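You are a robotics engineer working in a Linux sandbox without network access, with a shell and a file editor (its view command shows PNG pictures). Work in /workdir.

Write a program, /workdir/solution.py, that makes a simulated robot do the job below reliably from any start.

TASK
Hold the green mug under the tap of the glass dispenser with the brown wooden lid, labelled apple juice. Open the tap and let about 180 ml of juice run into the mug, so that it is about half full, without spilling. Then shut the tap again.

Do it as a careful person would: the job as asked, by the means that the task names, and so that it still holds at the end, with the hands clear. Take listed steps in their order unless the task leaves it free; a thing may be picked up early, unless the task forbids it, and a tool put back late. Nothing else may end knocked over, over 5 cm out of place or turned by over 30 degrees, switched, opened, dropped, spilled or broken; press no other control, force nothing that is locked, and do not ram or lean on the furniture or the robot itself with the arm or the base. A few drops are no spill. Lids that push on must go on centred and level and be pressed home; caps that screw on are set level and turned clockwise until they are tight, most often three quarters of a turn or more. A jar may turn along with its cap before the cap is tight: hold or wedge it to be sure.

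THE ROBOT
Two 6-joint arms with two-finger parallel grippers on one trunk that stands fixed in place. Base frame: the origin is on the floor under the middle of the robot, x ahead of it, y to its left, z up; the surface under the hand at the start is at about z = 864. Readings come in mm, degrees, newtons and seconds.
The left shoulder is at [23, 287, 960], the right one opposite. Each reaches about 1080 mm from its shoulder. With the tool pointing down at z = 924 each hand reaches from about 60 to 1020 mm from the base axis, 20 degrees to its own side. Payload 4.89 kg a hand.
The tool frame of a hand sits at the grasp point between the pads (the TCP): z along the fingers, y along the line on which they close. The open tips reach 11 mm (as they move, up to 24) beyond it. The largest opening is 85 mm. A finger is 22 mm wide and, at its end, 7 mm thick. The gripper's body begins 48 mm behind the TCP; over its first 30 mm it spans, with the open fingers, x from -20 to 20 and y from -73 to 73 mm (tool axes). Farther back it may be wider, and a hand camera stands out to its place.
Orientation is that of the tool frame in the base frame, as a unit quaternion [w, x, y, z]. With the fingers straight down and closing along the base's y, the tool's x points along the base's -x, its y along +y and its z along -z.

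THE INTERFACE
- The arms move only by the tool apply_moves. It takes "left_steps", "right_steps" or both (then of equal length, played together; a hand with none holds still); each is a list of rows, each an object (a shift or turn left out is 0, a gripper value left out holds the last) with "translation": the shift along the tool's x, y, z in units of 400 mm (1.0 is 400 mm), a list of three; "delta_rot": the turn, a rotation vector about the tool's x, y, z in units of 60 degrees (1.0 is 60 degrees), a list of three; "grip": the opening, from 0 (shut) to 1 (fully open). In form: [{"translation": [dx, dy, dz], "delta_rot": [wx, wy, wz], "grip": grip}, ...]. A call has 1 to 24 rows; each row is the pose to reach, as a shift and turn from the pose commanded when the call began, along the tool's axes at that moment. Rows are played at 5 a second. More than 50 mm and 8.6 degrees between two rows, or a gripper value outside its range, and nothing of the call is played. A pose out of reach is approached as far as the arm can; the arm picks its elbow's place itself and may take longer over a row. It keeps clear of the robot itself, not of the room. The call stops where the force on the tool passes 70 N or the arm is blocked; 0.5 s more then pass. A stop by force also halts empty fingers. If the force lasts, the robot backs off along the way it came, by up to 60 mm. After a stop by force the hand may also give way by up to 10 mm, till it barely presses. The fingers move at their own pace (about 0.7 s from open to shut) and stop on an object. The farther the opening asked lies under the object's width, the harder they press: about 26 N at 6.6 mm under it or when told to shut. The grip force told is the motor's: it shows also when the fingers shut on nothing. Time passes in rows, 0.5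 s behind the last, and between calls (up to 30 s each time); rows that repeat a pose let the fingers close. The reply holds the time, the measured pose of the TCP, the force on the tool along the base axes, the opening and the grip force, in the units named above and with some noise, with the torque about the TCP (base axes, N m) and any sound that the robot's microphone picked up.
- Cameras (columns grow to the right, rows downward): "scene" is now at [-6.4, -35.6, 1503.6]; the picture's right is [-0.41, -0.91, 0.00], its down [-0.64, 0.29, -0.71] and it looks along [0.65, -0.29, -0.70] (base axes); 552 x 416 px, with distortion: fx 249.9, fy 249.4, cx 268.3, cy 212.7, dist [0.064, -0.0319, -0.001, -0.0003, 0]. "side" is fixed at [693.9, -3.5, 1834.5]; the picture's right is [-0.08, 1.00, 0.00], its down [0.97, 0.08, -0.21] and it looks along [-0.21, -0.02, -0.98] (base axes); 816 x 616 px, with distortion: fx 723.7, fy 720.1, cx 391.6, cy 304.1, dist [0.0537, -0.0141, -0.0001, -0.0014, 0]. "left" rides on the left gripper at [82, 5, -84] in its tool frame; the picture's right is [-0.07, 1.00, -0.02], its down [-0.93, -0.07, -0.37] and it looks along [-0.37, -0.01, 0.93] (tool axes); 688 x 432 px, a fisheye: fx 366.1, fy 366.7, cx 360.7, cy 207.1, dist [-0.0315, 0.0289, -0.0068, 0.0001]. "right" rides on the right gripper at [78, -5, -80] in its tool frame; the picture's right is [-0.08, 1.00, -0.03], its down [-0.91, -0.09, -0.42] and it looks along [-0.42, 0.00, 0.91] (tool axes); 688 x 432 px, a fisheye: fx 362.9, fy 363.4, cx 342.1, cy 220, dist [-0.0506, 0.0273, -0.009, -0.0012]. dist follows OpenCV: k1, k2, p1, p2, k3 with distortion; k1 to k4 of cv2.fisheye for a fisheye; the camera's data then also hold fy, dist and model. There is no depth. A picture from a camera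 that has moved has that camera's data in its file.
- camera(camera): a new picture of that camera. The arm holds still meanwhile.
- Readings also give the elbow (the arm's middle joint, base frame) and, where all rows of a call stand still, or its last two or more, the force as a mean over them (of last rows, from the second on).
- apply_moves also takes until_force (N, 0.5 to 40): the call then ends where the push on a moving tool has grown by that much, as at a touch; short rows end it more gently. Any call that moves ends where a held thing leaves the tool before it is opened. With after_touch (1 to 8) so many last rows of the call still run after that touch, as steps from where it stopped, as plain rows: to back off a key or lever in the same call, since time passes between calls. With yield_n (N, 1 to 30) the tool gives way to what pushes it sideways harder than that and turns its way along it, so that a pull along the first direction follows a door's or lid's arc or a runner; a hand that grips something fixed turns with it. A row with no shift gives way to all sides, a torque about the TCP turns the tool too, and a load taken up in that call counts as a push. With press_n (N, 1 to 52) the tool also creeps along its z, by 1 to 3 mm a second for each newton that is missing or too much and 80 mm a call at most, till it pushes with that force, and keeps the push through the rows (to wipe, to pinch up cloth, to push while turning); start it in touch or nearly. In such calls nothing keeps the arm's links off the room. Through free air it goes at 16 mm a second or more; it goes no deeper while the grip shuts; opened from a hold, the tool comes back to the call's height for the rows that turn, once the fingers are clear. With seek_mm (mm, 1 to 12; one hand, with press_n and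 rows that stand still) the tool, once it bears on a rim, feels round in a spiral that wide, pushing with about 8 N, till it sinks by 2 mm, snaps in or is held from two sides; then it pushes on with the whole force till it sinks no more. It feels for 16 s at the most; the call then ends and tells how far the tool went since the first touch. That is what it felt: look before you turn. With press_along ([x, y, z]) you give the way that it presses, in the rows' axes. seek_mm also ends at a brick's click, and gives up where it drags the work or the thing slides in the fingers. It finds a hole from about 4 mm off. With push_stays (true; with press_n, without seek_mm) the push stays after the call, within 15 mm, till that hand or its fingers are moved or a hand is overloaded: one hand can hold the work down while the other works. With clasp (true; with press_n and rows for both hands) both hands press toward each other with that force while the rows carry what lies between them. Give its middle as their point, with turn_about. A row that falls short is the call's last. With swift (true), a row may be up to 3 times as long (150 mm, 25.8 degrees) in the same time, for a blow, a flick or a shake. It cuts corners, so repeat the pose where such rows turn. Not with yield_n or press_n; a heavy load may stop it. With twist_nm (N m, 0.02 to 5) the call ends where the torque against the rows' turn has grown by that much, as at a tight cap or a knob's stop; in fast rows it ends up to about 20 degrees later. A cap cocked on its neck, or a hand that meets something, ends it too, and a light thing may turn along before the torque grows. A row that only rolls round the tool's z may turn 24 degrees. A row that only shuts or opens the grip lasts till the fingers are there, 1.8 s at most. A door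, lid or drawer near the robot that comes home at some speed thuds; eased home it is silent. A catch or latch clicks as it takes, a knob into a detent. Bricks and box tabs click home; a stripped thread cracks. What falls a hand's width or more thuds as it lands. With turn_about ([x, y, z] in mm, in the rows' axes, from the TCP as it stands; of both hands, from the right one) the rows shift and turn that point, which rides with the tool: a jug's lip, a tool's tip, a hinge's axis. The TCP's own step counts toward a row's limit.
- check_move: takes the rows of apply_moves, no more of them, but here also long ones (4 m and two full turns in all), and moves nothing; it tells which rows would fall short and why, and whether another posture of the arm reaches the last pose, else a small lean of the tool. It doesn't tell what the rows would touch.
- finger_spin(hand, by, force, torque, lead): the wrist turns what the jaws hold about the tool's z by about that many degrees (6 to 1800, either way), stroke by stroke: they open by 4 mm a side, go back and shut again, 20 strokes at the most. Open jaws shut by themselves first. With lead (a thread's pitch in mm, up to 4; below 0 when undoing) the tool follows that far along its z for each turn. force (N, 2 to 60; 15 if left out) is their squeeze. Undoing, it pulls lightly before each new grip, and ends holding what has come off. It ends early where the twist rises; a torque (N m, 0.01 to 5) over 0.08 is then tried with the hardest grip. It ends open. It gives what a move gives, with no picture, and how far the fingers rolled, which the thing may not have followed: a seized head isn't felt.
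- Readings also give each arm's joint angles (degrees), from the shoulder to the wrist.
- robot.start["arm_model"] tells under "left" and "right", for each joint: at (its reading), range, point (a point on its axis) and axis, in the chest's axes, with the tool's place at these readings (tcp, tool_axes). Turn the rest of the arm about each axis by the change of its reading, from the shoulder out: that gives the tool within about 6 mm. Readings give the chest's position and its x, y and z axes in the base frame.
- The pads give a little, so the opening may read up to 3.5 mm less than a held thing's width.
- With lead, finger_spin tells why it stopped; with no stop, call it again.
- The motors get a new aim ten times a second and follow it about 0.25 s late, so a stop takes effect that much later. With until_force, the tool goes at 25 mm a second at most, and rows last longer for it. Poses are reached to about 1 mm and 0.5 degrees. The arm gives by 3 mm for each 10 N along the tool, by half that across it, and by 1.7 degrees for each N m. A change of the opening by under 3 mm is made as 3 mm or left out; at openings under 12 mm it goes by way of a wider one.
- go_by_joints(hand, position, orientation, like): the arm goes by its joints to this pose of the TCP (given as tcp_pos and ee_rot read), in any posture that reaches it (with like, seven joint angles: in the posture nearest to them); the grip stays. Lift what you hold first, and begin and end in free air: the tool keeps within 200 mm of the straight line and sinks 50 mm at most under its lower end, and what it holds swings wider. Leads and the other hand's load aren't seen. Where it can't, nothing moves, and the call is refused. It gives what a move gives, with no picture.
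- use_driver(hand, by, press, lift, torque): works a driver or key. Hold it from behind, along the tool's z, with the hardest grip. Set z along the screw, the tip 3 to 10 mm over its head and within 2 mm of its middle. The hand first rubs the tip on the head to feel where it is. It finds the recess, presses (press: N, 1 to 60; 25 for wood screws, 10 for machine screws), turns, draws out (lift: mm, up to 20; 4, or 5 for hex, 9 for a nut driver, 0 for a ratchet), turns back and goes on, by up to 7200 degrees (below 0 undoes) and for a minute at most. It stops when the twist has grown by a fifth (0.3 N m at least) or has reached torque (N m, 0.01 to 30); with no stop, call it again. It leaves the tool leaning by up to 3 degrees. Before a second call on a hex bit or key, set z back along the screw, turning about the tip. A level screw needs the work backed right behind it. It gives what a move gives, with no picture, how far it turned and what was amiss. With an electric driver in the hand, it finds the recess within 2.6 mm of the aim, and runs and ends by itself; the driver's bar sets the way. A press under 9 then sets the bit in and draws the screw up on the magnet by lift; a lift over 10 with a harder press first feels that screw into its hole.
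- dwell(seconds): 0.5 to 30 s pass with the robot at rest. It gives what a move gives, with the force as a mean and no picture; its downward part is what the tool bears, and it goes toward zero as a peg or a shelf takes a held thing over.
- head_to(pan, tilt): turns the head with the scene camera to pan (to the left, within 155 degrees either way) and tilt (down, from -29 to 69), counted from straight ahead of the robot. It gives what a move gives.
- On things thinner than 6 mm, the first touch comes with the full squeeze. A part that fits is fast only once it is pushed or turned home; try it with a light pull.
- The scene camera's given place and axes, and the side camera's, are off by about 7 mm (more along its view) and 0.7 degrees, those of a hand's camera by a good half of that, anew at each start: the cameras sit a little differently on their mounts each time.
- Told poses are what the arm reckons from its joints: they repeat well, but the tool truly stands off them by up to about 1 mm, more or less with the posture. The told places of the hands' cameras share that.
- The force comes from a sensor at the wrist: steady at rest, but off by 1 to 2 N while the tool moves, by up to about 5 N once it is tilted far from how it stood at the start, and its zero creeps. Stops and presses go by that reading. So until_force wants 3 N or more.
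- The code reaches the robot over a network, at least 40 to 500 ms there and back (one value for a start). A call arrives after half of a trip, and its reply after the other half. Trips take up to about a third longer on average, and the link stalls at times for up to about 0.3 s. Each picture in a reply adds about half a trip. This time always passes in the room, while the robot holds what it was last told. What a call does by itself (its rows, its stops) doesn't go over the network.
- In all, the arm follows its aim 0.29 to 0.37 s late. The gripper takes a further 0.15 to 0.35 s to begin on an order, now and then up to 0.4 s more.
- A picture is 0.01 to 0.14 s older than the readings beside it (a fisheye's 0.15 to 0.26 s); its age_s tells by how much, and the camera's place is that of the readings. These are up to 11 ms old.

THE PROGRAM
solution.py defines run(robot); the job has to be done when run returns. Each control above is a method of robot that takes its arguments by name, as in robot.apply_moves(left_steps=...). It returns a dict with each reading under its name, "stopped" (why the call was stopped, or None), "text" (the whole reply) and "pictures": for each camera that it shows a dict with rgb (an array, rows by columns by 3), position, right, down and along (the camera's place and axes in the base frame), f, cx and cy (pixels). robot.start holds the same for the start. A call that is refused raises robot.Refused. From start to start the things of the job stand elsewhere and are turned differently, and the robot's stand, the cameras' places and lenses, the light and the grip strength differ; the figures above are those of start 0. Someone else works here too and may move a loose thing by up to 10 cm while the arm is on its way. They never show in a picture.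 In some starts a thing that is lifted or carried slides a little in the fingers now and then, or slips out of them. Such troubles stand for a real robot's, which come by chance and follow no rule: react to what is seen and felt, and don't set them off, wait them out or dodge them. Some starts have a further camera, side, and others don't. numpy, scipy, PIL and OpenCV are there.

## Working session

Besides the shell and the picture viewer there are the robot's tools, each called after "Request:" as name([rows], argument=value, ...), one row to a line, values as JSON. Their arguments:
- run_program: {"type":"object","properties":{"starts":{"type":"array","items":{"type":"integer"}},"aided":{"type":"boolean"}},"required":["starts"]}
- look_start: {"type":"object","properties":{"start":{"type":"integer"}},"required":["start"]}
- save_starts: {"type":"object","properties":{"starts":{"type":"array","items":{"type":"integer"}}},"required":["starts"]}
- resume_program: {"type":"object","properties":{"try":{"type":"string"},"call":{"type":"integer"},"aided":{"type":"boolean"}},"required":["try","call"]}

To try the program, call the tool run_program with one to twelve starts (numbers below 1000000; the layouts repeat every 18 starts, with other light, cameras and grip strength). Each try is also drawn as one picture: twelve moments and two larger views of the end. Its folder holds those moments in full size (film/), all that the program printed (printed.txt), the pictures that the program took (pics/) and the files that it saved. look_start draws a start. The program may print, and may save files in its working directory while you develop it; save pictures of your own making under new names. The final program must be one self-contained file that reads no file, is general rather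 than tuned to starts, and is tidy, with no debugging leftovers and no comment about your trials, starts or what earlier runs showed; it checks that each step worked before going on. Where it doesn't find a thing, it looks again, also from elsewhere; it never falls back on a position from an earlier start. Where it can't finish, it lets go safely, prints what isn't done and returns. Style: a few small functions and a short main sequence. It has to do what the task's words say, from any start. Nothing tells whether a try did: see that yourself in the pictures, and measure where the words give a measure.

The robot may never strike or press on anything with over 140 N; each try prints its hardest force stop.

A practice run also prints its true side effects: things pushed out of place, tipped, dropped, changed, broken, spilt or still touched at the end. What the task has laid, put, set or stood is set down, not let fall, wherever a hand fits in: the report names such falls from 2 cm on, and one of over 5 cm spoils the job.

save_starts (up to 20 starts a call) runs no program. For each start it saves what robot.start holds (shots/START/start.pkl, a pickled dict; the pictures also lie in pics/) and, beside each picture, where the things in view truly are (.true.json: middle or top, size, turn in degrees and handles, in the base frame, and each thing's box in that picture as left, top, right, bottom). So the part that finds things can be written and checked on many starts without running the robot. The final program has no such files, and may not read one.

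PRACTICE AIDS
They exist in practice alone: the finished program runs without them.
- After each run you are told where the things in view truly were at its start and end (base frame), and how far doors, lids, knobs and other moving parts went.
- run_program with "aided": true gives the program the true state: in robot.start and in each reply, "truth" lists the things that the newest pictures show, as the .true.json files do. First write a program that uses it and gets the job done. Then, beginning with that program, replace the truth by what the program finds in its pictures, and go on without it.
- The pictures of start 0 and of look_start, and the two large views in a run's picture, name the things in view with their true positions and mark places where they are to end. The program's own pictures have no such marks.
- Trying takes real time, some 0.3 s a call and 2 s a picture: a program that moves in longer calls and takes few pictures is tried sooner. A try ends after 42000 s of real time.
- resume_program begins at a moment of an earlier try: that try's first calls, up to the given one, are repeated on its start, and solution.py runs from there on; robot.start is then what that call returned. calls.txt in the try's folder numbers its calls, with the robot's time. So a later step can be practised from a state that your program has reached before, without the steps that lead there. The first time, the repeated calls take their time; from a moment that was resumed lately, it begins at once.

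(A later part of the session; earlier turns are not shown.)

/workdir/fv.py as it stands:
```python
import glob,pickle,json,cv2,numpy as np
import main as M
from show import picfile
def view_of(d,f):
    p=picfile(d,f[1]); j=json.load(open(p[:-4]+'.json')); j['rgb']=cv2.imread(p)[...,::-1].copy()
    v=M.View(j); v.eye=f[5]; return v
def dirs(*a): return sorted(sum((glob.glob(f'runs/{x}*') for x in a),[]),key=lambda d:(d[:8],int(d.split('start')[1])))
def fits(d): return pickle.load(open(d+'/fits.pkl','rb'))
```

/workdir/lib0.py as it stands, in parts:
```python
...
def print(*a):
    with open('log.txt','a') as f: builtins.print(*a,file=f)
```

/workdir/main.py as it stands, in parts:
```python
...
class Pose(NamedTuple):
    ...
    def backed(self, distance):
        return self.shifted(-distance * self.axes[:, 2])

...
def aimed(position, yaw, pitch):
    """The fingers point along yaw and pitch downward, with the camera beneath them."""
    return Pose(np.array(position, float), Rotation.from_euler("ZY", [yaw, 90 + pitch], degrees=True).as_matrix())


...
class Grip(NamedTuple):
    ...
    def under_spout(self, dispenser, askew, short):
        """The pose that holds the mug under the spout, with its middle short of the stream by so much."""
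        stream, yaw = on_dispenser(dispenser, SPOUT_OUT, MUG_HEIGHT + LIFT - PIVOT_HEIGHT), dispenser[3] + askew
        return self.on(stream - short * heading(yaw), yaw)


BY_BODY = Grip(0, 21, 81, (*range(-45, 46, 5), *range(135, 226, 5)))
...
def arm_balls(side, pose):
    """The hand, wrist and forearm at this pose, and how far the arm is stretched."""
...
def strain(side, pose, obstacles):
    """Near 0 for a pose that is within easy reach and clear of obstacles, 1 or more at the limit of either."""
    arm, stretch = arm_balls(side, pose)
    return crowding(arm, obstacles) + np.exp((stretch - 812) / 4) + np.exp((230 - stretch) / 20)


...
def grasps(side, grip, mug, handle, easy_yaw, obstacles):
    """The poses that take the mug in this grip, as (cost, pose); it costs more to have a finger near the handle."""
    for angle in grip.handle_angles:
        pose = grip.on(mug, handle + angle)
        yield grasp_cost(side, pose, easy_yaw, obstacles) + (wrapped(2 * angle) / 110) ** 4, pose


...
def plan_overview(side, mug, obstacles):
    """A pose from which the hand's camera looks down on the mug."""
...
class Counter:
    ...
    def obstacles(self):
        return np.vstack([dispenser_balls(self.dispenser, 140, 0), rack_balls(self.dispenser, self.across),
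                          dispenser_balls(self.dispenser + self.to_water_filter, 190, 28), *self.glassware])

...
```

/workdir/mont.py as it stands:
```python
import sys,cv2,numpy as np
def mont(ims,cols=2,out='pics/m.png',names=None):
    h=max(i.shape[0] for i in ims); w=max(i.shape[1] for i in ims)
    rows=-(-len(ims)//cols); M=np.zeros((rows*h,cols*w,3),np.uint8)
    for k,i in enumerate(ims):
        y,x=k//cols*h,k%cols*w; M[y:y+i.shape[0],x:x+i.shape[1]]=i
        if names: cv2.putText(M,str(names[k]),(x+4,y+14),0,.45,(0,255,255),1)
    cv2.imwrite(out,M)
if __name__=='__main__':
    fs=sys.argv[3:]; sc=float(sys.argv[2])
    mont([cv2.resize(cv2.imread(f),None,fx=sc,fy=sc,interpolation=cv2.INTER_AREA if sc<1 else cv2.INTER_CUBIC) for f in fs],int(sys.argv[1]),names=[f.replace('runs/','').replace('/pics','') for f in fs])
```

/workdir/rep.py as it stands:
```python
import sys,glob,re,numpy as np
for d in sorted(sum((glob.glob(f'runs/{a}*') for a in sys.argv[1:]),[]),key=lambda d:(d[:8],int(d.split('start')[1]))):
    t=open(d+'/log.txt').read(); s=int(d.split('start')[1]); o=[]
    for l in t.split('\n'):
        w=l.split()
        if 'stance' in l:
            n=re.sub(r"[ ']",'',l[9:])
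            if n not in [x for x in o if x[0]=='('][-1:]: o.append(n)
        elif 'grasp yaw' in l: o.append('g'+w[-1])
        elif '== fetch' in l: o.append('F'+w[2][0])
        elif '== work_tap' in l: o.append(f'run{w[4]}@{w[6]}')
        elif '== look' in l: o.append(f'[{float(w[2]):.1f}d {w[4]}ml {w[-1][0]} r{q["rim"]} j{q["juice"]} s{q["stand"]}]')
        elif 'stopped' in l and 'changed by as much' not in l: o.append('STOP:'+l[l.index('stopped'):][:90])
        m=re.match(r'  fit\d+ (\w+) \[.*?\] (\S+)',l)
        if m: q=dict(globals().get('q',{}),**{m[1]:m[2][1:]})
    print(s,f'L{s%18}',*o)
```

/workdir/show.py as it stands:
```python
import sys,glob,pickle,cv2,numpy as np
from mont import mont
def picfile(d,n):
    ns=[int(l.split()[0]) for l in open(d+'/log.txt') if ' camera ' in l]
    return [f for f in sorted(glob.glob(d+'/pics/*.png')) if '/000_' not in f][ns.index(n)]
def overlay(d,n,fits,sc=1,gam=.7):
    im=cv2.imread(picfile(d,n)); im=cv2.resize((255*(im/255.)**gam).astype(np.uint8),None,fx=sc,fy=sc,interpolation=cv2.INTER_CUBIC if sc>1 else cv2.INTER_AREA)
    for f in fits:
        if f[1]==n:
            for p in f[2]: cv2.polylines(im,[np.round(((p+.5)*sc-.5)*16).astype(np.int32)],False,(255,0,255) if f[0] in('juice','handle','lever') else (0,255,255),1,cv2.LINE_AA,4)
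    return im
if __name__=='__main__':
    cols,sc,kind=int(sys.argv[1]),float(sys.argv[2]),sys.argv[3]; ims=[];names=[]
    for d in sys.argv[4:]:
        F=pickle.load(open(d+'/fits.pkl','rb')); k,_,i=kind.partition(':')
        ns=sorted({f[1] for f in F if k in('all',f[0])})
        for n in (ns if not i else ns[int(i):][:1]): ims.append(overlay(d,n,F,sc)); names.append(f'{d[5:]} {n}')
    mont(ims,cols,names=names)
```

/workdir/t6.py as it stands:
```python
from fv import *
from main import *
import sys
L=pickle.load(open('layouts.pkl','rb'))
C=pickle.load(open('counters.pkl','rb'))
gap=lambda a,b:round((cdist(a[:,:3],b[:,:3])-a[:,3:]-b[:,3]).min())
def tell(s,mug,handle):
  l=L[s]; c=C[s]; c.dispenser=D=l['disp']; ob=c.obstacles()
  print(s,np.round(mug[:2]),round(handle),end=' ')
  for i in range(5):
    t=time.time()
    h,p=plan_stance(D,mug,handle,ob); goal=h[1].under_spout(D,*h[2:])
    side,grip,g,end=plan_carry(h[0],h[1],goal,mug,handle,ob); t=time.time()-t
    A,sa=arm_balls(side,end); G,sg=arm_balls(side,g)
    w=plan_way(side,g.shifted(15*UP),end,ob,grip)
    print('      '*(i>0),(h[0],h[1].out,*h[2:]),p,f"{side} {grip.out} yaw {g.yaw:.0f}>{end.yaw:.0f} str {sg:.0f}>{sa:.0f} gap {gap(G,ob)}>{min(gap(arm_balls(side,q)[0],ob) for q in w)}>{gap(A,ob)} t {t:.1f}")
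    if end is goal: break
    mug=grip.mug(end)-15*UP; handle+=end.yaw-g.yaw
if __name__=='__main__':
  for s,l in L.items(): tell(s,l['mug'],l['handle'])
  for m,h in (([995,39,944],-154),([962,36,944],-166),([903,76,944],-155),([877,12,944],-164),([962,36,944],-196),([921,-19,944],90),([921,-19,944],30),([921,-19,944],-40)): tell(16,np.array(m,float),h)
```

Request:
run_program(starts=[180,183,184,186,187,188,190,192,194,195,196,197], aided=true)

```text
start 180: the program ran to its end; ended at 137 s after 81 calls; force stops 0; side effects: none; picture: runs/020_start180/film.png
truly, at the start (base frame, mm): mug middle [612.0, -56.0, 910.0], turned -85.0 degrees; water filter tap middle [706.0, 268.0, 1072.0], turned to 0.0 degrees (shut 0.0, open 60.0); juice glass middle [544.0, 180.0, 914.0], turned -150.0 degrees; juice glass middle [545.0, 73.0, 914.0], turned -129.0 degrees; filter upper tank middle [799.0, 209.0, 1195.0], turned -123.0 degrees; mini cherry jam middle [622.0, -346.0, 889.0], turned -68.0 degrees; water jug middle [566.0, 357.0, 950.0], turned -138.0 degrees; juice dispenser tap middle [756.0, -58.0, 1072.0], turned to 0.0 degrees (shut 0.0, open 60.0); juice dispenser lid middle [842.0, -118.0, 1236.0], turned -125.0 degrees; water filter middle [775.0, 224.0, 1004.0], turned -123.0 degrees; mini cherry jam middle [673.0, -342.0, 889.0], turned -68.0 degrees; mini apricot jam middle [628.0, -418.0, 889.0], turned -85.0 degrees; mini apricot jam middle [678.0, -414.0, 889.0], turned -102.0 degrees; juice dispenser middle [820.0, -103.0, 1044.0], turned -125.0 degrees; mini honey middle [632.0, -486.0, 889.0], turned -60.0 degrees; granola dispenser crank middle [843.0, -450.0, 1058.0], turned to 0.0 degrees (shut 0.0, open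 360.0)
truly, at the end (base frame, mm): mug middle [717.0, -63.0, 910.0], turned -115.0 degrees; water filter tap middle [706.0, 268.0, 1072.0], turned to 0.0 degrees (shut 0.0, open 60.0); water jug middle [566.0, 357.0, 950.0], turned -138.0 degrees
truly, parts that move: water filter tap turns from 0 (shut) to 60 (open) degrees: 0 at the start, 0 to 0 on the way, 0 at the end; juice dispenser tap turns from 0 (shut) to 60 (open) degrees: 0 at the start, 0 to 26.3 on the way, 0 at the end; granola dispenser crank turns from 0 (shut) to 360 (open) degrees: 0 at the start, 0 to 0 on the way, 0 at the end; maple syrup pump slides from 0 (shut) to 13 (open) mm: -0 at the start, -0 to -0 on the way, -0 at the end; buffet top drawer slides from 0 (shut) to 380 (open) mm: 0 at the start, 0 to 0 on the way, 0 at the end
Done: about 186 ml are in the mug, the tap is shut.

start 183: the program ran to its end; ended at 154 s after 73 calls; force stops 0; side effects: none; picture: runs/020_start183/film.png
truly, at the start (base frame, mm): mug middle [661.0, 62.0, 898.0], turned -135.0 degrees
truly, at the end (base frame, mm): mug middle [850.0, 166.0, 898.0], turned -138.0 degrees
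truly, parts that move: water filter tap turns from 0 (shut) to 60 (open) degrees: 0 at the start, 0 to 0 on the way, 0 at the end; juice dispenser tap turns from 0 (shut) to 60 (open) degrees: 0 at the start, 0 to 25.3 on the way, 0.1 at the end; maple syrup pump slides from 0 (shut) to 13 (open) mm: -0 at the start, -0 to -0 on the way, -0 at the end; granola dispenser crank turns from 0 (shut) to 360 (open) degrees: 0 at the start, 0 to 0 on the way, 0 at the end; buffet top drawer slides from 0 (shut) to 380 (open) mm: 0 at the start, 0 to 0 on the way, 0 at the end
Done: about 174 ml are in the mug, the tap is shut.

start 184: the program ran to its end; ended at 124 s after 70 calls; force stops 0; side effects: none; picture: runs/020_start184/film.png
truly, at the start (base frame, mm): mug middle [619.0, -255.0, 898.0], turned 13.0 degrees; water jug middle [647.0, 150.0, 938.0], turned -134.0 degrees; juice glass middle [644.0, 3.0, 902.0], turned -154.0 degrees; juice glass middle [623.0, -87.0, 902.0], turned -148.0 degrees
truly, at the end (base frame, mm): mug middle [839.0, -201.0, 898.0], turned 54.0 degrees
truly, parts that move: water filter tap turns from 0 (shut) to 60 (open) degrees: 0 at the start, 0 to 0 on the way, 0 at the end; juice dispenser tap turns from 0 (shut) to 60 (open) degrees: 0 at the start, 0 to 24.3 on the way, 0 at the end; maple syrup pump slides from 0 (shut) to 13 (open) mm: -0 at the start, -0 to -0 on the way, -0 at the end; granola dispenser crank turns from 0 (shut) to 360 (open) degrees: 0 at the start, 0 to 0 on the way, 0 at the end; buffet top drawer slides from 0 (shut) to 380 (open) mm: 75 at the start, 75 to 75 on the way, 75 at the end
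Done: about 167 ml are in the mug, the tap is shut.

start 186: the program ran to its end; ended at 128 s after 69 calls; force stops 0; side effects: none; picture: runs/020_start186/film.png
truly, at the start (base frame, mm): mug middle [798.0, 185.0, 912.0], turned 97.0 degrees; juice glass middle [684.0, 232.0, 916.0], turned 177.0 degrees; juice glass middle [696.0, 351.0, 916.0], turned 179.0 degrees; water filter tap middle [879.0, 426.0, 1074.0], turned to 0.0 degrees (shut 0.0, open 60.0)
truly, at the end (base frame, mm): mug middle [874.0, 19.0, 912.0], turned 30.0 degrees
truly, parts that move: water filter tap turns from 0 (shut) to 60 (open) degrees: 0 at the start, 0 to 0 on the way, 0 at the end; juice dispenser tap turns from 0 (shut) to 60 (open) degrees: 0 at the start, 0 to 25.4 on the way, 0 at the end; granola dispenser crank turns from 0 (shut) to 360 (open) degrees: 0 at the start, 0 to 0 on the way, 0 at the end; maple syrup pump slides from 0 (shut) to 13 (open) mm: -0 at the start, -0 to -0 on the way, -0 at the end; buffet top drawer slides from 0 (shut) to 380 (open) mm: 74.2 at the start, 74.2 to 74.2 on the way, 74.2 at the end
Done: about 180 ml are in the mug, the tap is shut.

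start 187: the program ran to its end; ended at 135 s after 83 calls; force stops 0; side effects: none; picture: runs/020_start187/film.png
truly, at the start (base frame, mm): mug middle [392.0, -83.0, 905.0], turned -112.0 degrees; filter upper tank middle [590.0, 297.0, 1189.0], turned -119.0 degrees; water filter tap middle [494.0, 350.0, 1066.0], turned to 0.0 degrees (shut 0.0, open 60.0); juice dispenser tap middle [595.0, 91.0, 1066.0], turned to 0.0 degrees (shut 0.0, open 60.0); water filter middle [566.0, 310.0, 998.0], turned -119.0 degrees; juice dispenser lid middle [671.0, 19.0, 1231.0], turned -133.0 degrees; juice dispenser middle [652.0, 37.0, 1038.0], turned -133.0 degrees; juice glass middle [352.0, 172.0, 909.0], turned 127.0 degrees; mini cherry jam middle [432.0, -246.0, 885.0], turned -15.0 degrees; juice glass middle [371.0, 69.0, 909.0], turned -177.0 degrees; mini cherry jam middle [404.0, -288.0, 885.0], turned -16.0 degrees; mini apricot jam middle [492.0, -285.0, 885.0], turned -50.0 degrees; granola dispenser crank middle [698.0, -313.0, 1052.0], turned to 0.0 degrees (shut 0.0, open 360.0); mini apricot jam middle [464.0, -327.0, 885.0], turned -32.0 degrees; water jug middle [355.0, 467.0, 944.0], turned -133.0 degrees
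truly, at the end (base frame, mm): mug middle [573.0, 86.0, 905.0], turned -86.0 degrees; filter upper tank middle [590.0, 297.0, 1189.0], turned -119.0 degrees; water filter tap middle [494.0, 350.0, 1066.0], turned to 0.0 degrees (shut 0.0, open 60.0); water filter middle [566.0, 310.0, 998.0], turned -119.0 degrees; granola dispenser lid middle [773.0, -305.0, 1360.0], turned -83.0 degrees; juice dispenser tap middle [595.0, 91.0, 1066.0], turned to 0.0 degrees (shut 0.0, open 60.0); granola dispenser crank middle [698.0, -313.0, 1052.0], turned to 0.0 degrees (shut 0.0, open 360.0); water jug middle [355.0, 467.0, 944.0], turned -133.0 degrees; juice dispenser lid middle [669.0, 19.0, 1231.0], turned -131.0 degrees; mini cherry jam middle [404.0, -288.0, 885.0], turned -16.0 degrees; mini apricot jam middle [464.0, -327.0, 885.0], turned -32.0 degrees; mini cherry jam middle [432.0, -246.0, 885.0], turned -15.0 degrees; juice glass middle [352.0, 172.0, 909.0], turned 127.0 degrees
truly, parts that move: water filter tap turns from 0 (shut) to 60 (open) degrees: 0 at the start, 0 to 0 on the way, 0 at the end; juice dispenser tap turns from 0 (shut) to 60 (open) degrees: 0 at the start, 0 to 24.3 on the way, 0 at the end; granola dispenser crank turns from 0 (shut) to 360 (open) degrees: 0 at the start, 0 to 0 on the way, 0 at the end; maple syrup pump slides from 0 (shut) to 13 (open) mm: -0 at the start, -0 to -0 on the way, -0 at the end; buffet top drawer slides from 0 (shut) to 380 (open) mm: 0 at the start, 0 to 0 on the way, 0 at the end
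Done: about 180 ml are in the mug, the tap is shut.

start 188: the program ran to its end; ended at 138 s after 83 calls; force stops 0; side effects: none; picture: runs/020_start188/film.png
truly, at the start (base frame, mm): mug middle [375.0, -75.0, 913.0], turned 147.0 degrees; filter upper tank middle [627.0, 264.0, 1197.0], turned -104.0 degrees; water filter tap middle [520.0, 292.0, 1074.0], turned to 0.0 degrees (shut 0.0, open 60.0); juice dispenser tap middle [569.0, 15.0, 1074.0], turned to 0.0 degrees (shut 0.0, open 60.0); juice dispenser lid middle [671.0, -10.0, 1239.0], turned -104.0 degrees; water filter middle [600.0, 271.0, 1006.0], turned -104.0 degrees; juice glass middle [360.0, 154.0, 917.0], turned 131.0 degrees; juice glass middle [362.0, 47.0, 917.0], turned -145.0 degrees; juice dispenser middle [645.0, -3.0, 1046.0], turned -104.0 degrees; granola dispenser crank middle [638.0, -354.0, 1060.0], turned to 0.0 degrees (shut 0.0, open 360.0); mini cherry jam middle [355.0, -267.0, 892.0], turned -72.0 degrees; mini cherry jam middle [406.0, -267.0, 892.0], turned -71.0 degrees; mini apricot jam middle [356.0, -339.0, 892.0], turned -88.0 degrees
truly, at the end (base frame, mm): mug middle [544.0, 23.0, 913.0], turned 73.0 degrees; water filter tap middle [520.0, 292.0, 1074.0], turned to 0.0 degrees (shut 0.0, open 60.0); filter upper tank middle [627.0, 264.0, 1197.0], turned -104.0 degrees; granola dispenser lid middle [714.0, -354.0, 1368.0], turned -90.0 degrees; granola dispenser crank middle [638.0, -354.0, 1060.0], turned to 0.0 degrees (shut 0.0, open 360.0); water filter middle [600.0, 271.0, 1006.0], turned -104.0 degrees; water jug middle [344.0, 471.0, 952.0], turned -146.0 degrees; mini apricot jam middle [356.0, -339.0, 892.0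], turned -88.0 degrees; mini apricot jam middle [406.0, -339.0, 892.0], turned -106.0 degrees; mini cherry jam middle [355.0, -267.0, 892.0], turned -72.0 degrees; mini cherry jam middle [406.0, -267.0, 892.0], turned -71.0 degrees; juice dispenser lid middle [671.0, -10.0, 1239.0], turned -103.0 degrees; juice dispenser tap middle [569.0, 15.0, 1074.0], turned to 0.0 degrees (shut 0.0, open 60.0); mini honey middle [356.0, -408.0, 892.0], turned -64.0 degrees; mini honey middle [408.0, -408.0, 892.0], turned -102.0 degrees; corn flakes dispenser lid middle [712.0, -604.0, 1368.0], turned -90.0 degrees
truly, parts that move: water filter tap turns from 0 (shut) to 60 (open) degrees: 0 at the start, 0 to 0 on the way, 0 at the end; juice dispenser tap turns from 0 (shut) to 60 (open) degrees: 0 at the start, 0 to 24.8 on the way, 0 at the end; granola dispenser crank turns from 0 (shut) to 360 (open) degrees: 0 at the start, 0 to 0 on the way, 0 at the end; maple syrup pump slides from 0 (shut) to 13 (open) mm: -0 at the start, -0 to -0 on the way, -0 at the end; buffet top drawer slides from 0 (shut) to 380 (open) mm: 46.6 at the start, 46.6 to 46.6 on the way, 46.6 at the end
Done: about 186 ml are in the mug, the tap is shut.

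start 190: the program ran to its end; ended at 230 s after 137 calls; force stops 0; side effects: none; picture: runs/020_start190/film.png
truly, at the start (base frame, mm): mug middle [448.0, 150.0, 913.0], turned 63.0 degrees; water filter tap middle [599.0, 509.0, 1075.0], turned to 0.0 degrees (shut 0.0, open 60.0); filter upper tank middle [668.0, 595.0, 1198.0], turned -39.0 degrees; mini apricot jam middle [474.0, -67.0, 894.0], turned -79.0 degrees; water filter middle [651.0, 573.0, 1007.0], turned -39.0 degrees; mini apricot jam middle [523.0, -58.0, 894.0], turned -96.0 degrees; mini cherry jam middle [461.0, 4.0, 894.0], turned -62.0 degrees; mini honey middle [486.0, -135.0, 894.0], turned -54.0 degrees; mini cherry jam middle [511.0, 13.0, 894.0], turned -62.0 degrees; mini honey middle [537.0, -126.0, 894.0], turned -92.0 degrees; granola dispenser crank middle [758.0, -126.0, 1061.0], turned to 0.0 degrees (shut 0.0, open 360.0); juice dispenser lid middle [733.0, 248.0, 1239.0], turned -23.0 degrees; jam tray middle [517.0, -94.0, 877.0], turned -79.0 degrees; mini plum jam middle [501.0, -204.0, 894.0], turned -78.0 degrees; juice dispenser tap middle [692.0, 151.0, 1075.0], turned to 0.0 degrees (shut 0.0, open 60.0); mini plum jam middle [552.0, -195.0, 894.0], turned -66.0 degrees
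truly, at the end (base frame, mm): mug middle [679.0, 134.0, 913.0], turned 64.0 degrees; juice dispenser lid middle [732.0, 245.0, 1239.0], turned -22.0 degrees; water filter tap middle [599.0, 509.0, 1075.0], turned to 0.0 degrees (shut 0.0, open 60.0); juice glass middle [421.0, 371.0, 917.0], turned -168.0 degrees; filter upper tank middle [668.0, 595.0, 1198.0], turned -39.0 degrees; juice dispenser tap middle [693.0, 148.0, 1075.0], turned to 0.0 degrees (shut 0.0, open 60.0); juice dispenser middle [723.0, 220.0, 1047.0], turned -22.0 degrees; juice glass middle [401.0, 478.0, 917.0], turned 132.0 degrees
truly, parts that move: water filter tap turns from 0 (shut) to 60 (open) degrees: 0 at the start, 0 to 0 on the way, 0 at the end; granola dispenser crank turns from 0 (shut) to 360 (open) degrees: 0 at the start, 0 to 0 on the way, 0 at the end; juice dispenser tap turns from 0 (shut) to 60 (open) degrees: 0 at the start, 0 to 17.9 on the way, 0 at the end; maple syrup pump slides from 0 (shut) to 13 (open) mm: -0 at the start, -0 to -0 on the way, -0 at the end; buffet top drawer slides from 0 (shut) to 380 (open) mm: 0 at the start, 0 to 0 on the way, 0 at the end
Done: about 170 ml are in the mug, the tap is shut.

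start 192: the program ran to its end; ended at 94 s after 47 calls; force stops 0; side effects: none; picture: runs/020_start192/film.png
truly, at the start (base frame, mm): mug middle [437.0, -208.0, 911.0], turned 145.0 degrees; water filter tap middle [600.0, 138.0, 1072.0], turned to 0.0 degrees (shut 0.0, open 60.0); juice glass middle [402.0, 15.0, 915.0], turned -172.0 degrees; juice dispenser tap middle [584.0, -201.0, 1072.0], turned to 0.0 degrees (shut 0.0, open 60.0); juice glass middle [385.0, -84.0, 915.0], turned -174.0 degrees; filter upper tank middle [703.0, 99.0, 1196.0], turned -111.0 degrees; juice dispenser lid middle [675.0, -253.0, 1237.0], turned -120.0 degrees; water jug middle [440.0, 228.0, 950.0], turned -145.0 degrees; water filter middle [677.0, 109.0, 1005.0], turned -111.0 degrees; juice dispenser middle [652.0, -240.0, 1045.0], turned -120.0 degrees; mini cherry jam middle [379.0, -407.0, 891.0], turned -74.0 degrees; mini cherry jam middle [430.0, -409.0, 891.0], turned -74.0 degrees; mini apricot jam middle [378.0, -479.0, 891.0], turned -90.0 degrees
truly, at the end (base frame, mm): mug middle [364.0, -274.0, 911.0], turned 146.0 degrees; juice dispenser lid middle [675.0, -253.0, 1237.0], turned -120.0 degrees; juice dispenser tap middle [584.0, -201.0, 1072.0], turned to 0.0 degrees (shut 0.0, open 60.0); water filter tap middle [600.0, 138.0, 1072.0], turned to 0.0 degrees (shut 0.0, open 60.0); juice dispenser middle [652.0, -240.0, 1045.0], turned -120.0 degrees; water jug middle [440.0, 228.0, 950.0], turned -145.0 degrees; filter upper tank middle [703.0, 99.0, 1196.0], turned -111.0 degrees; granola dispenser lid middle [700.0, -611.0, 1367.0], turned -95.0 degrees; mini cherry jam middle [378.0, -408.0, 891.0], turned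 -74.0 degrees; mini cherry jam middle [429.0, -409.0, 891.0], turned -73.0 degrees; coffee mill lid middle [817.0, 313.0, 1227.0], turned -95.0 degrees
truly, parts that move: water filter tap turns from 0 (shut) to 60 (open) degrees: 0 at the start, 0 to 0 on the way, 0 at the end; juice dispenser tap turns from 0 (shut) to 60 (open) degrees: 0 at the start, 0 to 0 on the way, 0 at the end; maple syrup pump slides from 0 (shut) to 13 (open) mm: -0 at the start, -0 to -0 on the way, -0 at the end
Setback: the mug was not seen standing where it was expected.
Setback: the left arm did not get through (None).
Setback: the left arm did not get through (None).
Not done: no juice is in the mug.

start 194: the program ran to its end; ended at 133 s after 68 calls; force stops 0; side effects: none; picture: runs/020_start194/film.png
truly, at the start (base frame, mm): mug middle [449.0, 20.0, 911.0], turned -52.0 degrees; granola dispenser crank middle [658.0, -338.0, 1059.0], turned to 0.0 degrees (shut 0.0, open 360.0); juice dispenser lid middle [686.0, 45.0, 1237.0], turned -43.0 degrees; granola dispenser lid middle [734.0, -340.0, 1367.0], turned -92.0 degrees; juice dispenser tap middle [614.0, -32.0, 1073.0], turned to 0.0 degrees (shut 0.0, open 60.0); water filter tap middle [633.0, 322.0, 1073.0], turned to 0.0 degrees (shut 0.0, open 60.0); juice dispenser middle [667.0, 25.0, 1045.0], turned -43.0 degrees; juice glass middle [412.0, 238.0, 915.0], turned -157.0 degrees; filter upper tank middle [742.0, 327.0, 1196.0], turned -87.0 degrees; mini cherry jam middle [501.0, -240.0, 892.0], turned -106.0 degrees; mini apricot jam middle [461.0, -300.0, 892.0], turned -123.0 degrees; mini cherry jam middle [543.0, -268.0, 892.0], turned -106.0 degrees; mini apricot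 jam middle [502.0, -328.0, 892.0], turned -141.0 degrees; juice glass middle [396.0, 329.0, 915.0], turned -133.0 degrees; mini honey middle [421.0, -356.0, 892.0], turned -99.0 degrees; mini honey middle [464.0, -386.0, 892.0], turned -137.0 degrees
truly, at the end (base frame, mm): mug middle [577.0, -58.0, 911.0], turned -109.0 degrees; water filter tap middle [633.0, 322.0, 1073.0], turned to 0.0 degrees (shut 0.0, open 60.0); granola dispenser lid middle [734.0, -340.0, 1367.0], turned -92.0 degrees; granola dispenser crank middle [658.0, -338.0, 1059.0], turned to 0.0 degrees (shut 0.0, open 360.0); filter upper tank middle [742.0, 327.0, 1196.0], turned -87.0 degrees; juice glass middle [396.0, 329.0, 915.0], turned -133.0 degrees; juice glass middle [412.0, 238.0, 915.0], turned -157.0 degrees; juice dispenser lid middle [685.0, 42.0, 1237.0], turned -41.0 degrees; mini honey middle [421.0, -356.0, 892.0], turned -99.0 degrees; mini apricot jam middle [461.0, -300.0, 892.0], turned -123.0 degrees; mini plum jam middle [384.0, -416.0, 892.0], turned -123.0 degrees; mini honey middle [464.0, -386.0, 892.0], turned -137.0 degrees; corn flakes dispenser lid middle [727.0, -590.0, 1367.0], turned -92.0 degrees; mini apricot jam middle [502.0, -328.0, 892.0], turned -141.0 degrees; juice dispenser tap middle [613.0, -32.0, 1073.0], turned to 0.0 degrees (shut 0.0, open 60.0); mini plum jam middle [426.0, -445.0, 892.0], turned -110.0 degrees
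truly, parts that move: granola dispenser crank turns from 0 (shut) to 360 (open) degrees: 0 at the start, 0 to 0 on the way, 0 at the end; juice dispenser tap turns from 0 (shut) to 60 (open) degrees: 0 at the start, 0 to 25.4 on the way, 0 at the end; water filter tap turns from 0 (shut) to 60 (open) degrees: 0 at the start, 0 to 0 on the way, 0 at the end; maple syrup pump slides from 0 (shut) to 13 (open) mm: -0 at the start, -0 to -0 on the way, -0 at the end; buffet top drawer slides from 0 (shut) to 380 (open) mm: 29.7 at the start, 29.7 to 29.7 on the way, 29.7 at the end
Done: about 172 ml are in the mug, the tap is shut.

start 195: the program ran to its end; ended at 162 s after 86 calls; force stops 0; side effects: none; picture: runs/020_start195/film.png
truly, at the start (base frame, mm): mug middle [432.0, 150.0, 907.0], turned 6.0 degrees; juice dispenser lid middle [650.0, 304.0, 1233.0], turned -28.0 degrees; filter upper tank middle [617.0, 595.0, 1192.0], turned -77.0 degrees; water filter tap middle [510.0, 570.0, 1069.0], turned to 0.0 degrees (shut 0.0, open 60.0); juice dispenser middle [638.0, 280.0, 1041.0], turned -28.0 degrees; juice dispenser tap middle [601.0, 211.0, 1069.0], turned to 0.0 degrees (shut 0.0, open 60.0); mini cherry jam middle [363.0, 4.0, 887.0], turned -51.0 degrees; mini cherry jam middle [410.0, 22.0, 887.0], turned -50.0 degrees; water filter middle [590.0, 589.0, 1001.0], turned -77.0 degrees; mini apricot jam middle [390.0, -63.0, 887.0], turned -67.0 degrees; mini apricot jam middle [437.0, -45.0, 887.0], turned -85.0 degrees; granola dispenser crank middle [658.0, -76.0, 1055.0], turned to 0.0 degrees (shut 0.0, open 360.0); mini honey middle [414.0, -127.0, 887.0], turned -43.0 degrees; mini honey middle [463.0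, -109.0, 887.0], turned -81.0 degrees; jam tray middle [437.0, -82.0, 871.0], turned -68.0 degrees; juice glass middle [403.0, 369.0, 911.0], turned 150.0 degrees
truly, at the end (base frame, mm): mug middle [589.0, 184.0, 907.0], turned 14.0 degrees; juice dispenser lid middle [650.0, 304.0, 1233.0], turned -28.0 degrees; juice dispenser tap middle [601.0, 211.0, 1069.0], turned to 0.0 degrees (shut 0.0, open 60.0); corn flakes dispenser lid middle [748.0, -321.0, 1363.0], turned -87.0 degrees; juice dispenser middle [638.0, 280.0, 1041.0], turned -28.0 degrees; water filter tap middle [510.0, 570.0, 1069.0], turned to 0.0 degrees (shut 0.0, open 60.0); filter upper tank middle [617.0, 595.0, 1192.0], turned -77.0 degrees; corn flakes dispenser crank middle [673.0, -326.0, 1055.0], turned to 0.0 degrees (shut 0.0, open 360.0); juice glass middle [403.0, 369.0, 911.0], turned 150.0 degrees; granola dispenser lid middle [734.0, -72.0, 1363.0], turned -87.0 degrees; cereal bowl middle [452.0, -389.0, 892.0], turned -177.0 degrees; juice glass middle [398.0, 480.0, 911.0], turned -168.0 degrees
truly, parts that move: water filter tap turns from 0 (shut) to 60 (open) degrees: 0 at the start, 0 to 0 on the way, 0 at the end; juice dispenser tap turns from 0 (shut) to 60 (open) degrees: 0 at the start, 0 to 24.4 on the way, 0 at the end; granola dispenser crank turns from 0 (shut) to 360 (open) degrees: 0 at the start, 0 to 0 on the way, 0 at the end; corn flakes dispenser crank turns from 0 (shut) to 360 (open) degrees: 0 at the start, 0 to 0 on the way, 0 at the end; maple syrup pump slides from 0 (shut) to 13 (open) mm: -0 at the start, -0 to -0 on the way, -0 at the end
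Done: about 180 ml are in the mug, the tap is shut.

start 196: the program ran to its end; ended at 161 s after 89 calls; force stops 0; side effects: none; picture: runs/020_start196/film.png
truly, at the start (base frame, mm): mug middle [908.0, -24.0, 899.0], turned -141.0 degrees; water jug middle [586.0, 363.0, 938.0], turned -99.0 degrees; juice glass middle [689.0, 146.0, 903.0], turned -168.0 degrees
truly, at the end (base frame, mm): mug middle [985.0, 169.0, 899.0], turned -90.0 degrees; water jug middle [586.0, 363.0, 938.0], turned -99.0 degrees
truly, parts that move: water filter tap turns from 0 (shut) to 60 (open) degrees: 0 at the start, 0 to 0 on the way, 0 at the end; juice dispenser tap turns from 0 (shut) to 60 (open) degrees: 0 at the start, 0 to 25.4 on the way, 0 at the end; maple syrup pump slides from 0 (shut) to 13 (open) mm: -0 at the start, -0 to -0 on the way, -0 at the end; buffet top drawer slides from 0 (shut) to 380 (open) mm: 0 at the start, 0 to 0 on the way, 0 at the end
Done: about 177 ml are in the mug, the tap is shut.

start 197: the program ran to its end; ended at 152 s after 87 calls; force stops 0; side effects: none; picture: runs/020_start197/film.png
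truly, at the start (base frame, mm): mug middle [359.0, -46.0, 900.0], turned 117.0 degrees; granola dispenser crank middle [698.0, -356.0, 1048.0], turned to 0.0 degrees (shut 0.0, open 360.0); juice dispenser lid middle [699.0, -23.0, 1226.0], turned -105.0 degrees; juice dispenser tap middle [598.0, 5.0, 1062.0], turned to 0.0 degrees (shut 0.0, open 60.0); juice dispenser middle [674.0, -16.0, 1034.0], turned -105.0 degrees; mini cherry jam middle [466.0, -243.0, 880.0], turned -43.0 degrees; mini apricot jam middle [501.0, -306.0, 880.0], turned -77.0 degrees; mini cherry jam middle [421.0, -268.0, 880.0], turned -43.0 degrees; mini apricot jam middle [457.0, -330.0, 880.0], turned -60.0 degrees; maple syrup pump middle [801.0, -159.0, 1031.0], slid to -0.0 (shut 0.0, open 13.0); mini honey middle [535.0, -366.0, 880.0], turned -73.0 degrees; filter upper tank middle [671.0, 252.0, 1185.0], turned -119.0 degrees; mini honey middle [489.0, -391.0, 880.0], turned -35.0 degrees; jam tray middle [506.0, -342.0, 864.0], turned -61.0 degrees; water filter tap middle [575.0, 305.0, 1062.0], turned to 0.0 degrees (shut 0.0, open 60.0); mini plum jam middle [571.0, -426.0, 880.0], turned -47.0 degrees
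truly, at the end (base frame, mm): mug middle [582.0, 9.0, 900.0], turned 46.0 degrees; water filter tap middle [575.0, 305.0, 1062.0], turned to 0.0 degrees (shut 0.0, open 60.0); filter upper tank middle [671.0, 252.0, 1185.0], turned -119.0 degrees; granola dispenser lid middle [774.0, -353.0, 1356.0], turned -87.0 degrees; water filter middle [647.0, 265.0, 994.0], turned -119.0 degrees; water jug middle [408.0, 446.0, 940.0], turned -137.0 degrees; granola dispenser crank middle [698.0, -356.0, 1048.0], turned to 0.0 degrees (shut 0.0, open 360.0); mini cherry jam middle [421.0, -268.0, 880.0], turned -43.0 degrees; mini apricot jam middle [457.0, -330.0, 880.0], turned -60.0 degrees; juice dispenser lid middle [701.0, -22.0, 1226.0], turned -105.0 degrees
truly, parts that move: granola dispenser crank turns from 0 (shut) to 360 (open) degrees: 0 at the start, 0 to 0 on the way, 0 at the end; juice dispenser tap turns from 0 (shut) to 60 (open) degrees: 0 at the start, 0 to 26 on the way, 0 at the end; maple syrup pump slides from 0 (shut) to 13 (open) mm: -0 at the start, -0 to -0 on the way, -0 at the end; water filter tap turns from 0 (shut) to 60 (open) degrees: 0 at the start, 0 to 0 on the way, 0 at the end; buffet top drawer slides from 0 (shut) to 380 (open) mm: 0 at the start, 0 to 0 on the way, 0 at the end
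Done: about 179 ml are in the mug, the tap is shut.
```

```bash
cd /workdir && python3 rep.py 020 | sed 's/@-//g'; grep -v "finger\|TRUE tap\|dwell" runs/020_start192/log.txt | cut -c1-150 | sed -n '18,60p'; tail -12 runs/020_start192/calls.txt | cut -c1-400;  python3 show.py 3 0.7 finger runs/020_start192
```

```text
180 L0 (-1,B,50,18)(1,10,60) gR41 gR44 FT [-1.1d 0ml T r.44 j.44 s.60] run180 [0.0d 161ml T r.43 j.70 s.60] [0.1d 163ml T r.42 j.69 s.60] run182 [0.1d 186ml T r.42 j.58 s.61]
183 L3 (-1,B,50,10)(1,10,60) gR53 gR34 gR2 FT [-0.8d 0ml T r.49 j.34 s.58] run174 [-0.7d 174ml T r.47 j.60 s.54]
184 L4 (-1,B,60,18)(1,10,50) gR-2 gR-11 FT [-1.2d 0ml T r.58 j.35 s.54] run171 [-0.2d 167ml T r.60 j.91 s.54]
186 L6 (1,B,-40,18)(-1,0,55) gL0 (1,B,-40,18)(-1,0,60) gL62 FT [-0.1d 0ml T r.32 j.36 s.59] run180 [-0.2d 180ml F r.32 j.45 s.57]
187 L7 (-1,B,70,18)(1,30,50) gR-2 gR-2 FT [0.0d 0ml T r.62 j.37 s.55] run153 [0.1d 159ml T r.59 j.77 s.54] [-0.2d 163ml T r.59 j.82 s.54] run184 [-0.1d 180ml T r.59 j.93 s.55]
188 L8 (-1,B,40,18)(1,0,60) gR98 gR99 FT [0.5d 0ml T r.49 j.53 s.60] run177 [0.2d 156ml T r.47 j.62 s.58] [0.4d 157ml T r.46 j.61 s.58] run181 [0.9d 186ml T r.44 j.55 s.58]
190 L10 (1,B,-40,18)(-1,0,60) gL48 gL33 FF gL32 FF gL29 FT [1.1d 0ml T r.40 j.37 s.61] run125 [1.4d 108ml T r.42 j.79 s.61] [1.8d 113ml T r.42 j.79 s.61] run159 [1.8d 159ml T r.43 j.78 s.61] [2.2d 163ml T r.42 j.75 s.61] run184 [1.7d 170ml T r.42 j.74 s.62]
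192 L12 (-1,B,40,18)(1,0,60) gR86 gR90 (1,B,-40,18)(-1,0,60) gL-52 gL-52
194 L14 (-1,B,30,18)(1,-10,60) gR86 (1,B,-40,18)(-1,0,60) gL64 FT [-0.8d 0ml T r.47 j.42 s.59] run177 [-0.6d 172ml T r.48 j.61 s.60]
195 L15 (1,B,-40,18)(-1,0,60) gL21 gL110 FF gL18 FT [-0.6d 0ml T r.41 j.32 s.62] run180 [-0.2d 180ml T r.38 j.36 s.64]
196 L16 (-1,H,60,10)(1,0,55) gL12>-65 gR7>76 FT gRh75 FT [0.4d 0ml T r.77 j.45 s.63] run175 [2.0d 177ml T r.78 j.85 s.65]
197 L17 (-1,B,40,18)(1,0,60) gR100 (-1,B,50,18)(1,10,60) gR102 FF gR99 FT [-1.6d 0ml T r.57 j.40 s.55] run175 [-0.7d 179ml T r.53 j.70 s.56]
11 camera left
   TRUE mug [ 445.4 -218.7  956. ] 110.0 0
  fit9 stand [ 673.5 -253.4 1047.4  -29.7] 0.73 
12 20.4 L 5  [547.1, -181.4, 1148.8] F [-0.3, -2.4, 2.7] w 85.2 0.1  
14 camera left
   TRUE mug [ 445.4 -218.7  956. ] 110.0 0
  fit11 stand [ 672.2 -252.5 1048.7  -29.7] 0.66 [0.72, 0.61]
15 26.9 L 19  [379.8, 319.0, 1321.1] F [-0.7, -2.8, 2.1] w 85.2 0.0  
16 29.4 R 8  [448.5, -211.3, 1142.8] F [-0.6, 0.7, 0.5] w 85.2 0.0  
18 camera right
   TRUE mug [ 445.4 -218.7  956. ] 110.0 0
  fit13 mug [ 445.2 -219.8  957.5] 0.54 
  fit14 handle [109.5] 0.40 
  stance (-1, 'B', 40, 18) (1, 0, 60)
  grasp yaw R90
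19 34.5 R 10  [443.8, -276.9, 992.2] F [-1.9, 1.5, -1.7] w 85.2 0.0  
21 camera right
   TRUE mug [ 372.5 -284.6  956. ] 111.0 0
  fit16 mug [ 445.1 -219.8  957.8] 0.25 [0.54, -0.04]
  fit17 handle [-112.] 0.16 
22 38.9 R 10  [445.7, -220.0, 1148.8] F [-0.7, 0.3, 0.2] w 85.2 0.1  
24 camera right
   TRUE mug [ 372.5 -284.6  956. ] 111.0 0
25 43.1 R 7  [379.7, -319.2, 1320.2] F [-1.0, 1.8, 0.3] w 85.2 0.0  
27 camera scene
   TRUE mug [ 372.5 -284.6  956. ] 111.0 0
  fit19 mug [ 372.5 -276.9  954.2] 0.74 
  fit20 mug [973.9 324.5 941.3] 0.49 
  fit21 mug [922.1 416.7 973.4] 0.41 
  fit22 handle [108.5] 0.60 
  fit23 dispenser [ 672.8 -243.8 1048.3  -28.9] 0.72 
  fit24 stand [ 701.8  106.1 1051.2  -21.8] 0.64 
  stance (1, 'B', -40, 18) (-1, 0, 60)
  grasp yaw L-52
28 50.8 R 10  [431.6, -110.5, 1148.4] F [-0.9, 1.6, 1.1] w 85.2 0.0  
30 camera right
   TRUE mug [ 372.5 -284.6  956. ] 111.0 0
  fit26 stand [ 674.5 -253.7 1049.7  -30.1] 0.74 
31 54.3 R 5  [549.0, -180.8, 1150.0] F [-0.9, 1.7, 0.5] w 85.2 0.1  
33 camera right
   TRUE mug [ 372.5 -284.6  956. ] 111.0 0
  fit28 stand [ 672.1 -252.2 1051.   -30. ] 0.68 [0.74, 0.61]
34 58.9 R 10  [379.6, -319.6, 1320.7] F [-1.6, 1.6, -0.1] w 85.2 0.0  
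36 68.7 s apply_moves
37 69.8 s head_to
38 70.0 s camera
39 76.4 s apply_moves
40 77.5 s dwell
41 77.7 s camera
42 80.0 s apply_moves
43 81.0 s dwell
44 81.2 s camera
45 84.6 s apply_moves
46 89.5 s apply_moves
47 94.3 s apply_moves
```

View /workdir/pics/m.png

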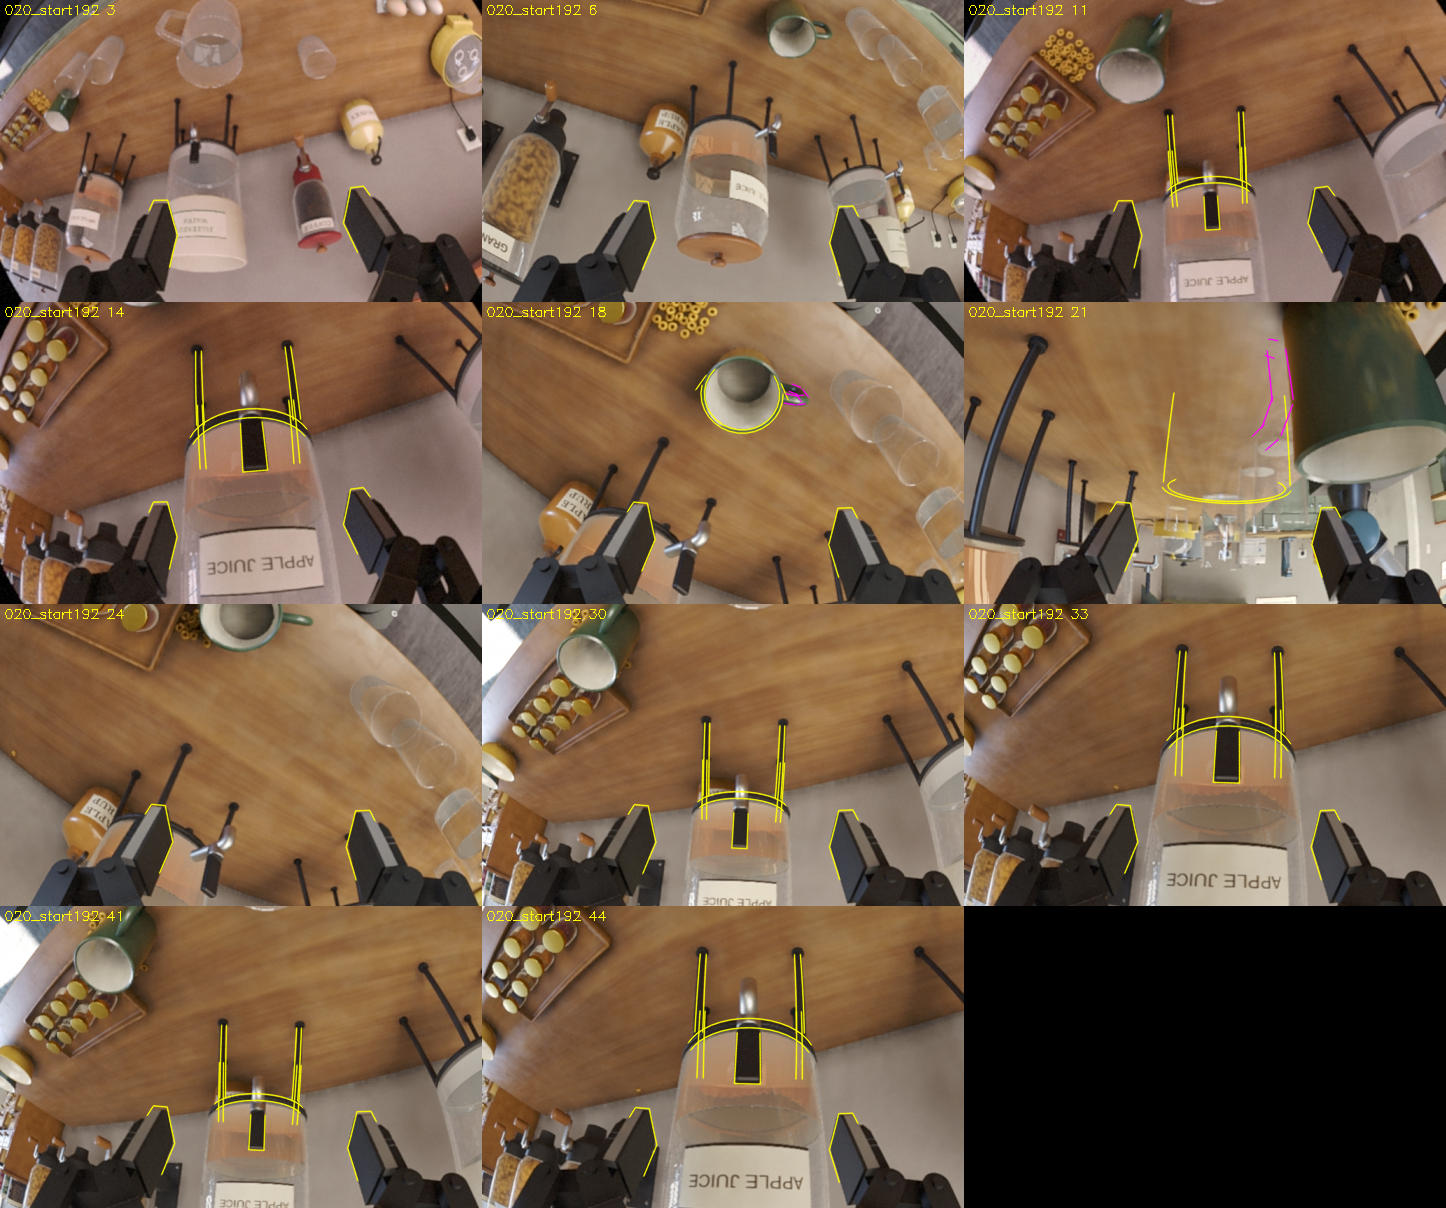

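```bash
cd /workdir && grep -v "finger\|TRUE\|dwell\|fit" runs/020_start192/log.txt | cut -c1-150 | tail -16; cat > t18.py <<'E'
from t6 import *
l=L[12]; c=C[12]; c.dispenser=D=l['disp']; ob=c.obstacles(); m=np.array([372.5,-276.9,954.2]); h=108.5
print([np.round(g[0]) for g in c.glassware])
for side in (1,-1):
    o=plan_overview(side,m,ob); print(side,'overview',o.position.round(),round(o.yaw),round(arm_balls(side,o)[1]),'gap to parked',gap(arm_balls(side,o)[0],arm_balls(-side,aimed([380,-320*side,1320],20*side,62))[0]))
    for k,g in grasps(side,BY_BODY,m,h,D[3]-40*side,ob):
        if k<6: A,s=arm_balls(side,g); print('   ',round(g.yaw),round(k,2),gap(A,ob),round(s),round(arm_balls(side,g.backed(80))[1]),end=';')
    print()
    for a in (40,50):
        p=BY_BODY.under_spout(D,-a*side,18); print('   hold',a,round(strain(side,p,ob),2),round(arm_balls(side,p)[1]))
E
python3 t18.py
```

```text
30 camera right
31 54.3 R 5  [549.0, -180.8, 1150.0] F [-0.9, 1.7, 0.5] w 85.2 0.1  
33 camera right
34 58.9 R 10  [379.6, -319.6, 1320.7] F [-1.6, 1.6, -0.1] w 85.2 0.0  
35 63.9 L 21  [378.7, -234.2, 1156.8] F [0.2, -0.5, 0.7] w 85.2 0.0  
36 68.7 L 20  [378.1, 320.2, 1319.2] F [-0.7, -2.6, 2.5] w 85.2 0.1  
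38 camera scene
  stance (1, 'B', -40, 18) (-1, 0, 60)
  grasp yaw L-52
39 76.4 R 10  [432.7, -110.5, 1149.1] F [-0.6, 1.7, 1.1] w 85.2 0.0  
41 camera right
42 80.0 R 5  [548.7, -182.0, 1150.8] F [-0.7, 2.0, 1.1] w 85.2 0.0  
44 camera right
45 84.6 R 10  [379.9, -320.0, 1319.9] F [-1.6, 1.9, 0.3] w 85.2 0.1  
46 89.5 L 21  [378.1, -236.4, 1156.7] F [0.0, -0.6, 0.6] w 85.2 0.2  
47 94.3 L 20  [382.9, 320.9, 1318.2] F [-0.8, -2.2, 2.4] w 85.2 0.1  
[array([407.,  17., 904.,  39.]), array([390., -84., 904.,  39.]), array([873., 532., 892.,  39.]), array([465., 248., 920.,  60.])]
1 overview [ 372. -276. 1145.] -66 756 gap to parked -44
    -116 1.24 26 569 559;    -112 2.87 18 557 541;    -81 5.33 13 513 470;    -76 1.75 11 510 465;    -72 0.81 11 509 462;    -66 0.48 13 509 462;    -62 0.28 17 510 463;    -56 0.16 22 513 467;    -52 0.11 30 516 473;    -47 0.12 38 522 480;    -42 0.19 39 528 490;    -36 0.29 40 535 501;    -31 0.44 42 544 513;    -26 0.64 46 553 527;
   hold 40 1.36 536
   hold 50 11.98 550
-1 overview [ 372. -277. 1145.] 25 461 gap to parked 483
    74 5.08 138 219 280;    78 2.6 142 235 294;    84 1.5 146 251 309;    88 1.04 144 267 325;    94 0.89 140 283 341;    98 0.87 136 298 358;    104 0.91 132 314 374;    108 0.99 128 329 390;    113 1.08 124 343 405;    119 1.18 120 357 421;    124 1.29 116 371 435;    128 1.42 112 384 449;    134 1.57 104 396 463;    138 1.74 89 407 476;    144 1.94 74 418 487;    148 2.21 60 428 499;    154 2.61 46 437 509;    -116 2.61 26 443 520;    -112 4.16 18 433 510;    -81 5.73 14 357 429;    -76 1.98 21 341 412;    -72 0.96 30 324 394;    -66 0.7 40 307 375;    -62 0.66 50 290 355;    -56 0.77 61 272 334;    -52 1.17 67 254 313;    -47 2.25 67 237 292;    -42 4.85 67 221 271;
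   hold 40 0.11 293
   hold 50 0.2 285
```

```bash
cd /workdir && grep "TRUE mug\|rim\|juice\|stand\|TRUE tap" runs/020_start186/log.txt | uniq | tail -18 | cut -c1-90; cat > t19.py <<'E'
import sys
from fv import *
from show import overlay
from mont import mont
ims=[];names=[]
for d in sys.argv[1:]:
    F=fits(d); f=[f for f in F if f[0]=='rim'][-1]; x=int(np.vstack(f[2])[:,0].mean()*2)
    for G in ([],[g for g in F if g[0] in('rim','juice')]): ims.append(overlay(d,f[1],G,2,.6)[:260,x-170:x+170]); names.append(d[9:])
mont(ims,4,names=names)
E
python3 t19.py runs/020_start186 runs/020_start195 runs/020_start188 runs/020_start190
```

```text
   TRUE tap [ 995.4   86.1 1051.    35.6] 0.0
   TRUE mug [864.8  15.7 970. ] -4.0 6
   TRUE tap [ 995.4   86.1 1051.    35.6] 0.0
  fit17 stand [ 995.4   81.2 1052.1   33.8] 0.59 
  fit18 rim [868.4  10.2 972.1] 0.32 
  fit19 juice [59.8] 0.36 
   TRUE tap [ 995.4   85.1 1051.    35.6] 0.1
   TRUE tap [ 995.7   84.6 1051.    35.3] 25.4
   TRUE tap [ 995.7   84.6 1051.    35.3] 25.2
   TRUE tap [ 995.7   84.6 1051.    35.3] 25.3
   TRUE tap [ 995.7   84.6 1051.    35.3] 25.2
   TRUE tap [ 998.2   85.9 1051.    34.8] -0.0
   TRUE mug [864.8  16.7 969. ] -4.0 6
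   TRUE tap [ 998.2   85.9 1051.    34.8] 0.0
  fit22 stand [ 995.9   82.9 1052.6   34.5] 0.57 
  fit23 rim [866.6  12.5 972.1] 0.32 
  fit24 juice [42.9] 0.45 
   TRUE mug [860.7  16.  957. ] -5.0 0
```

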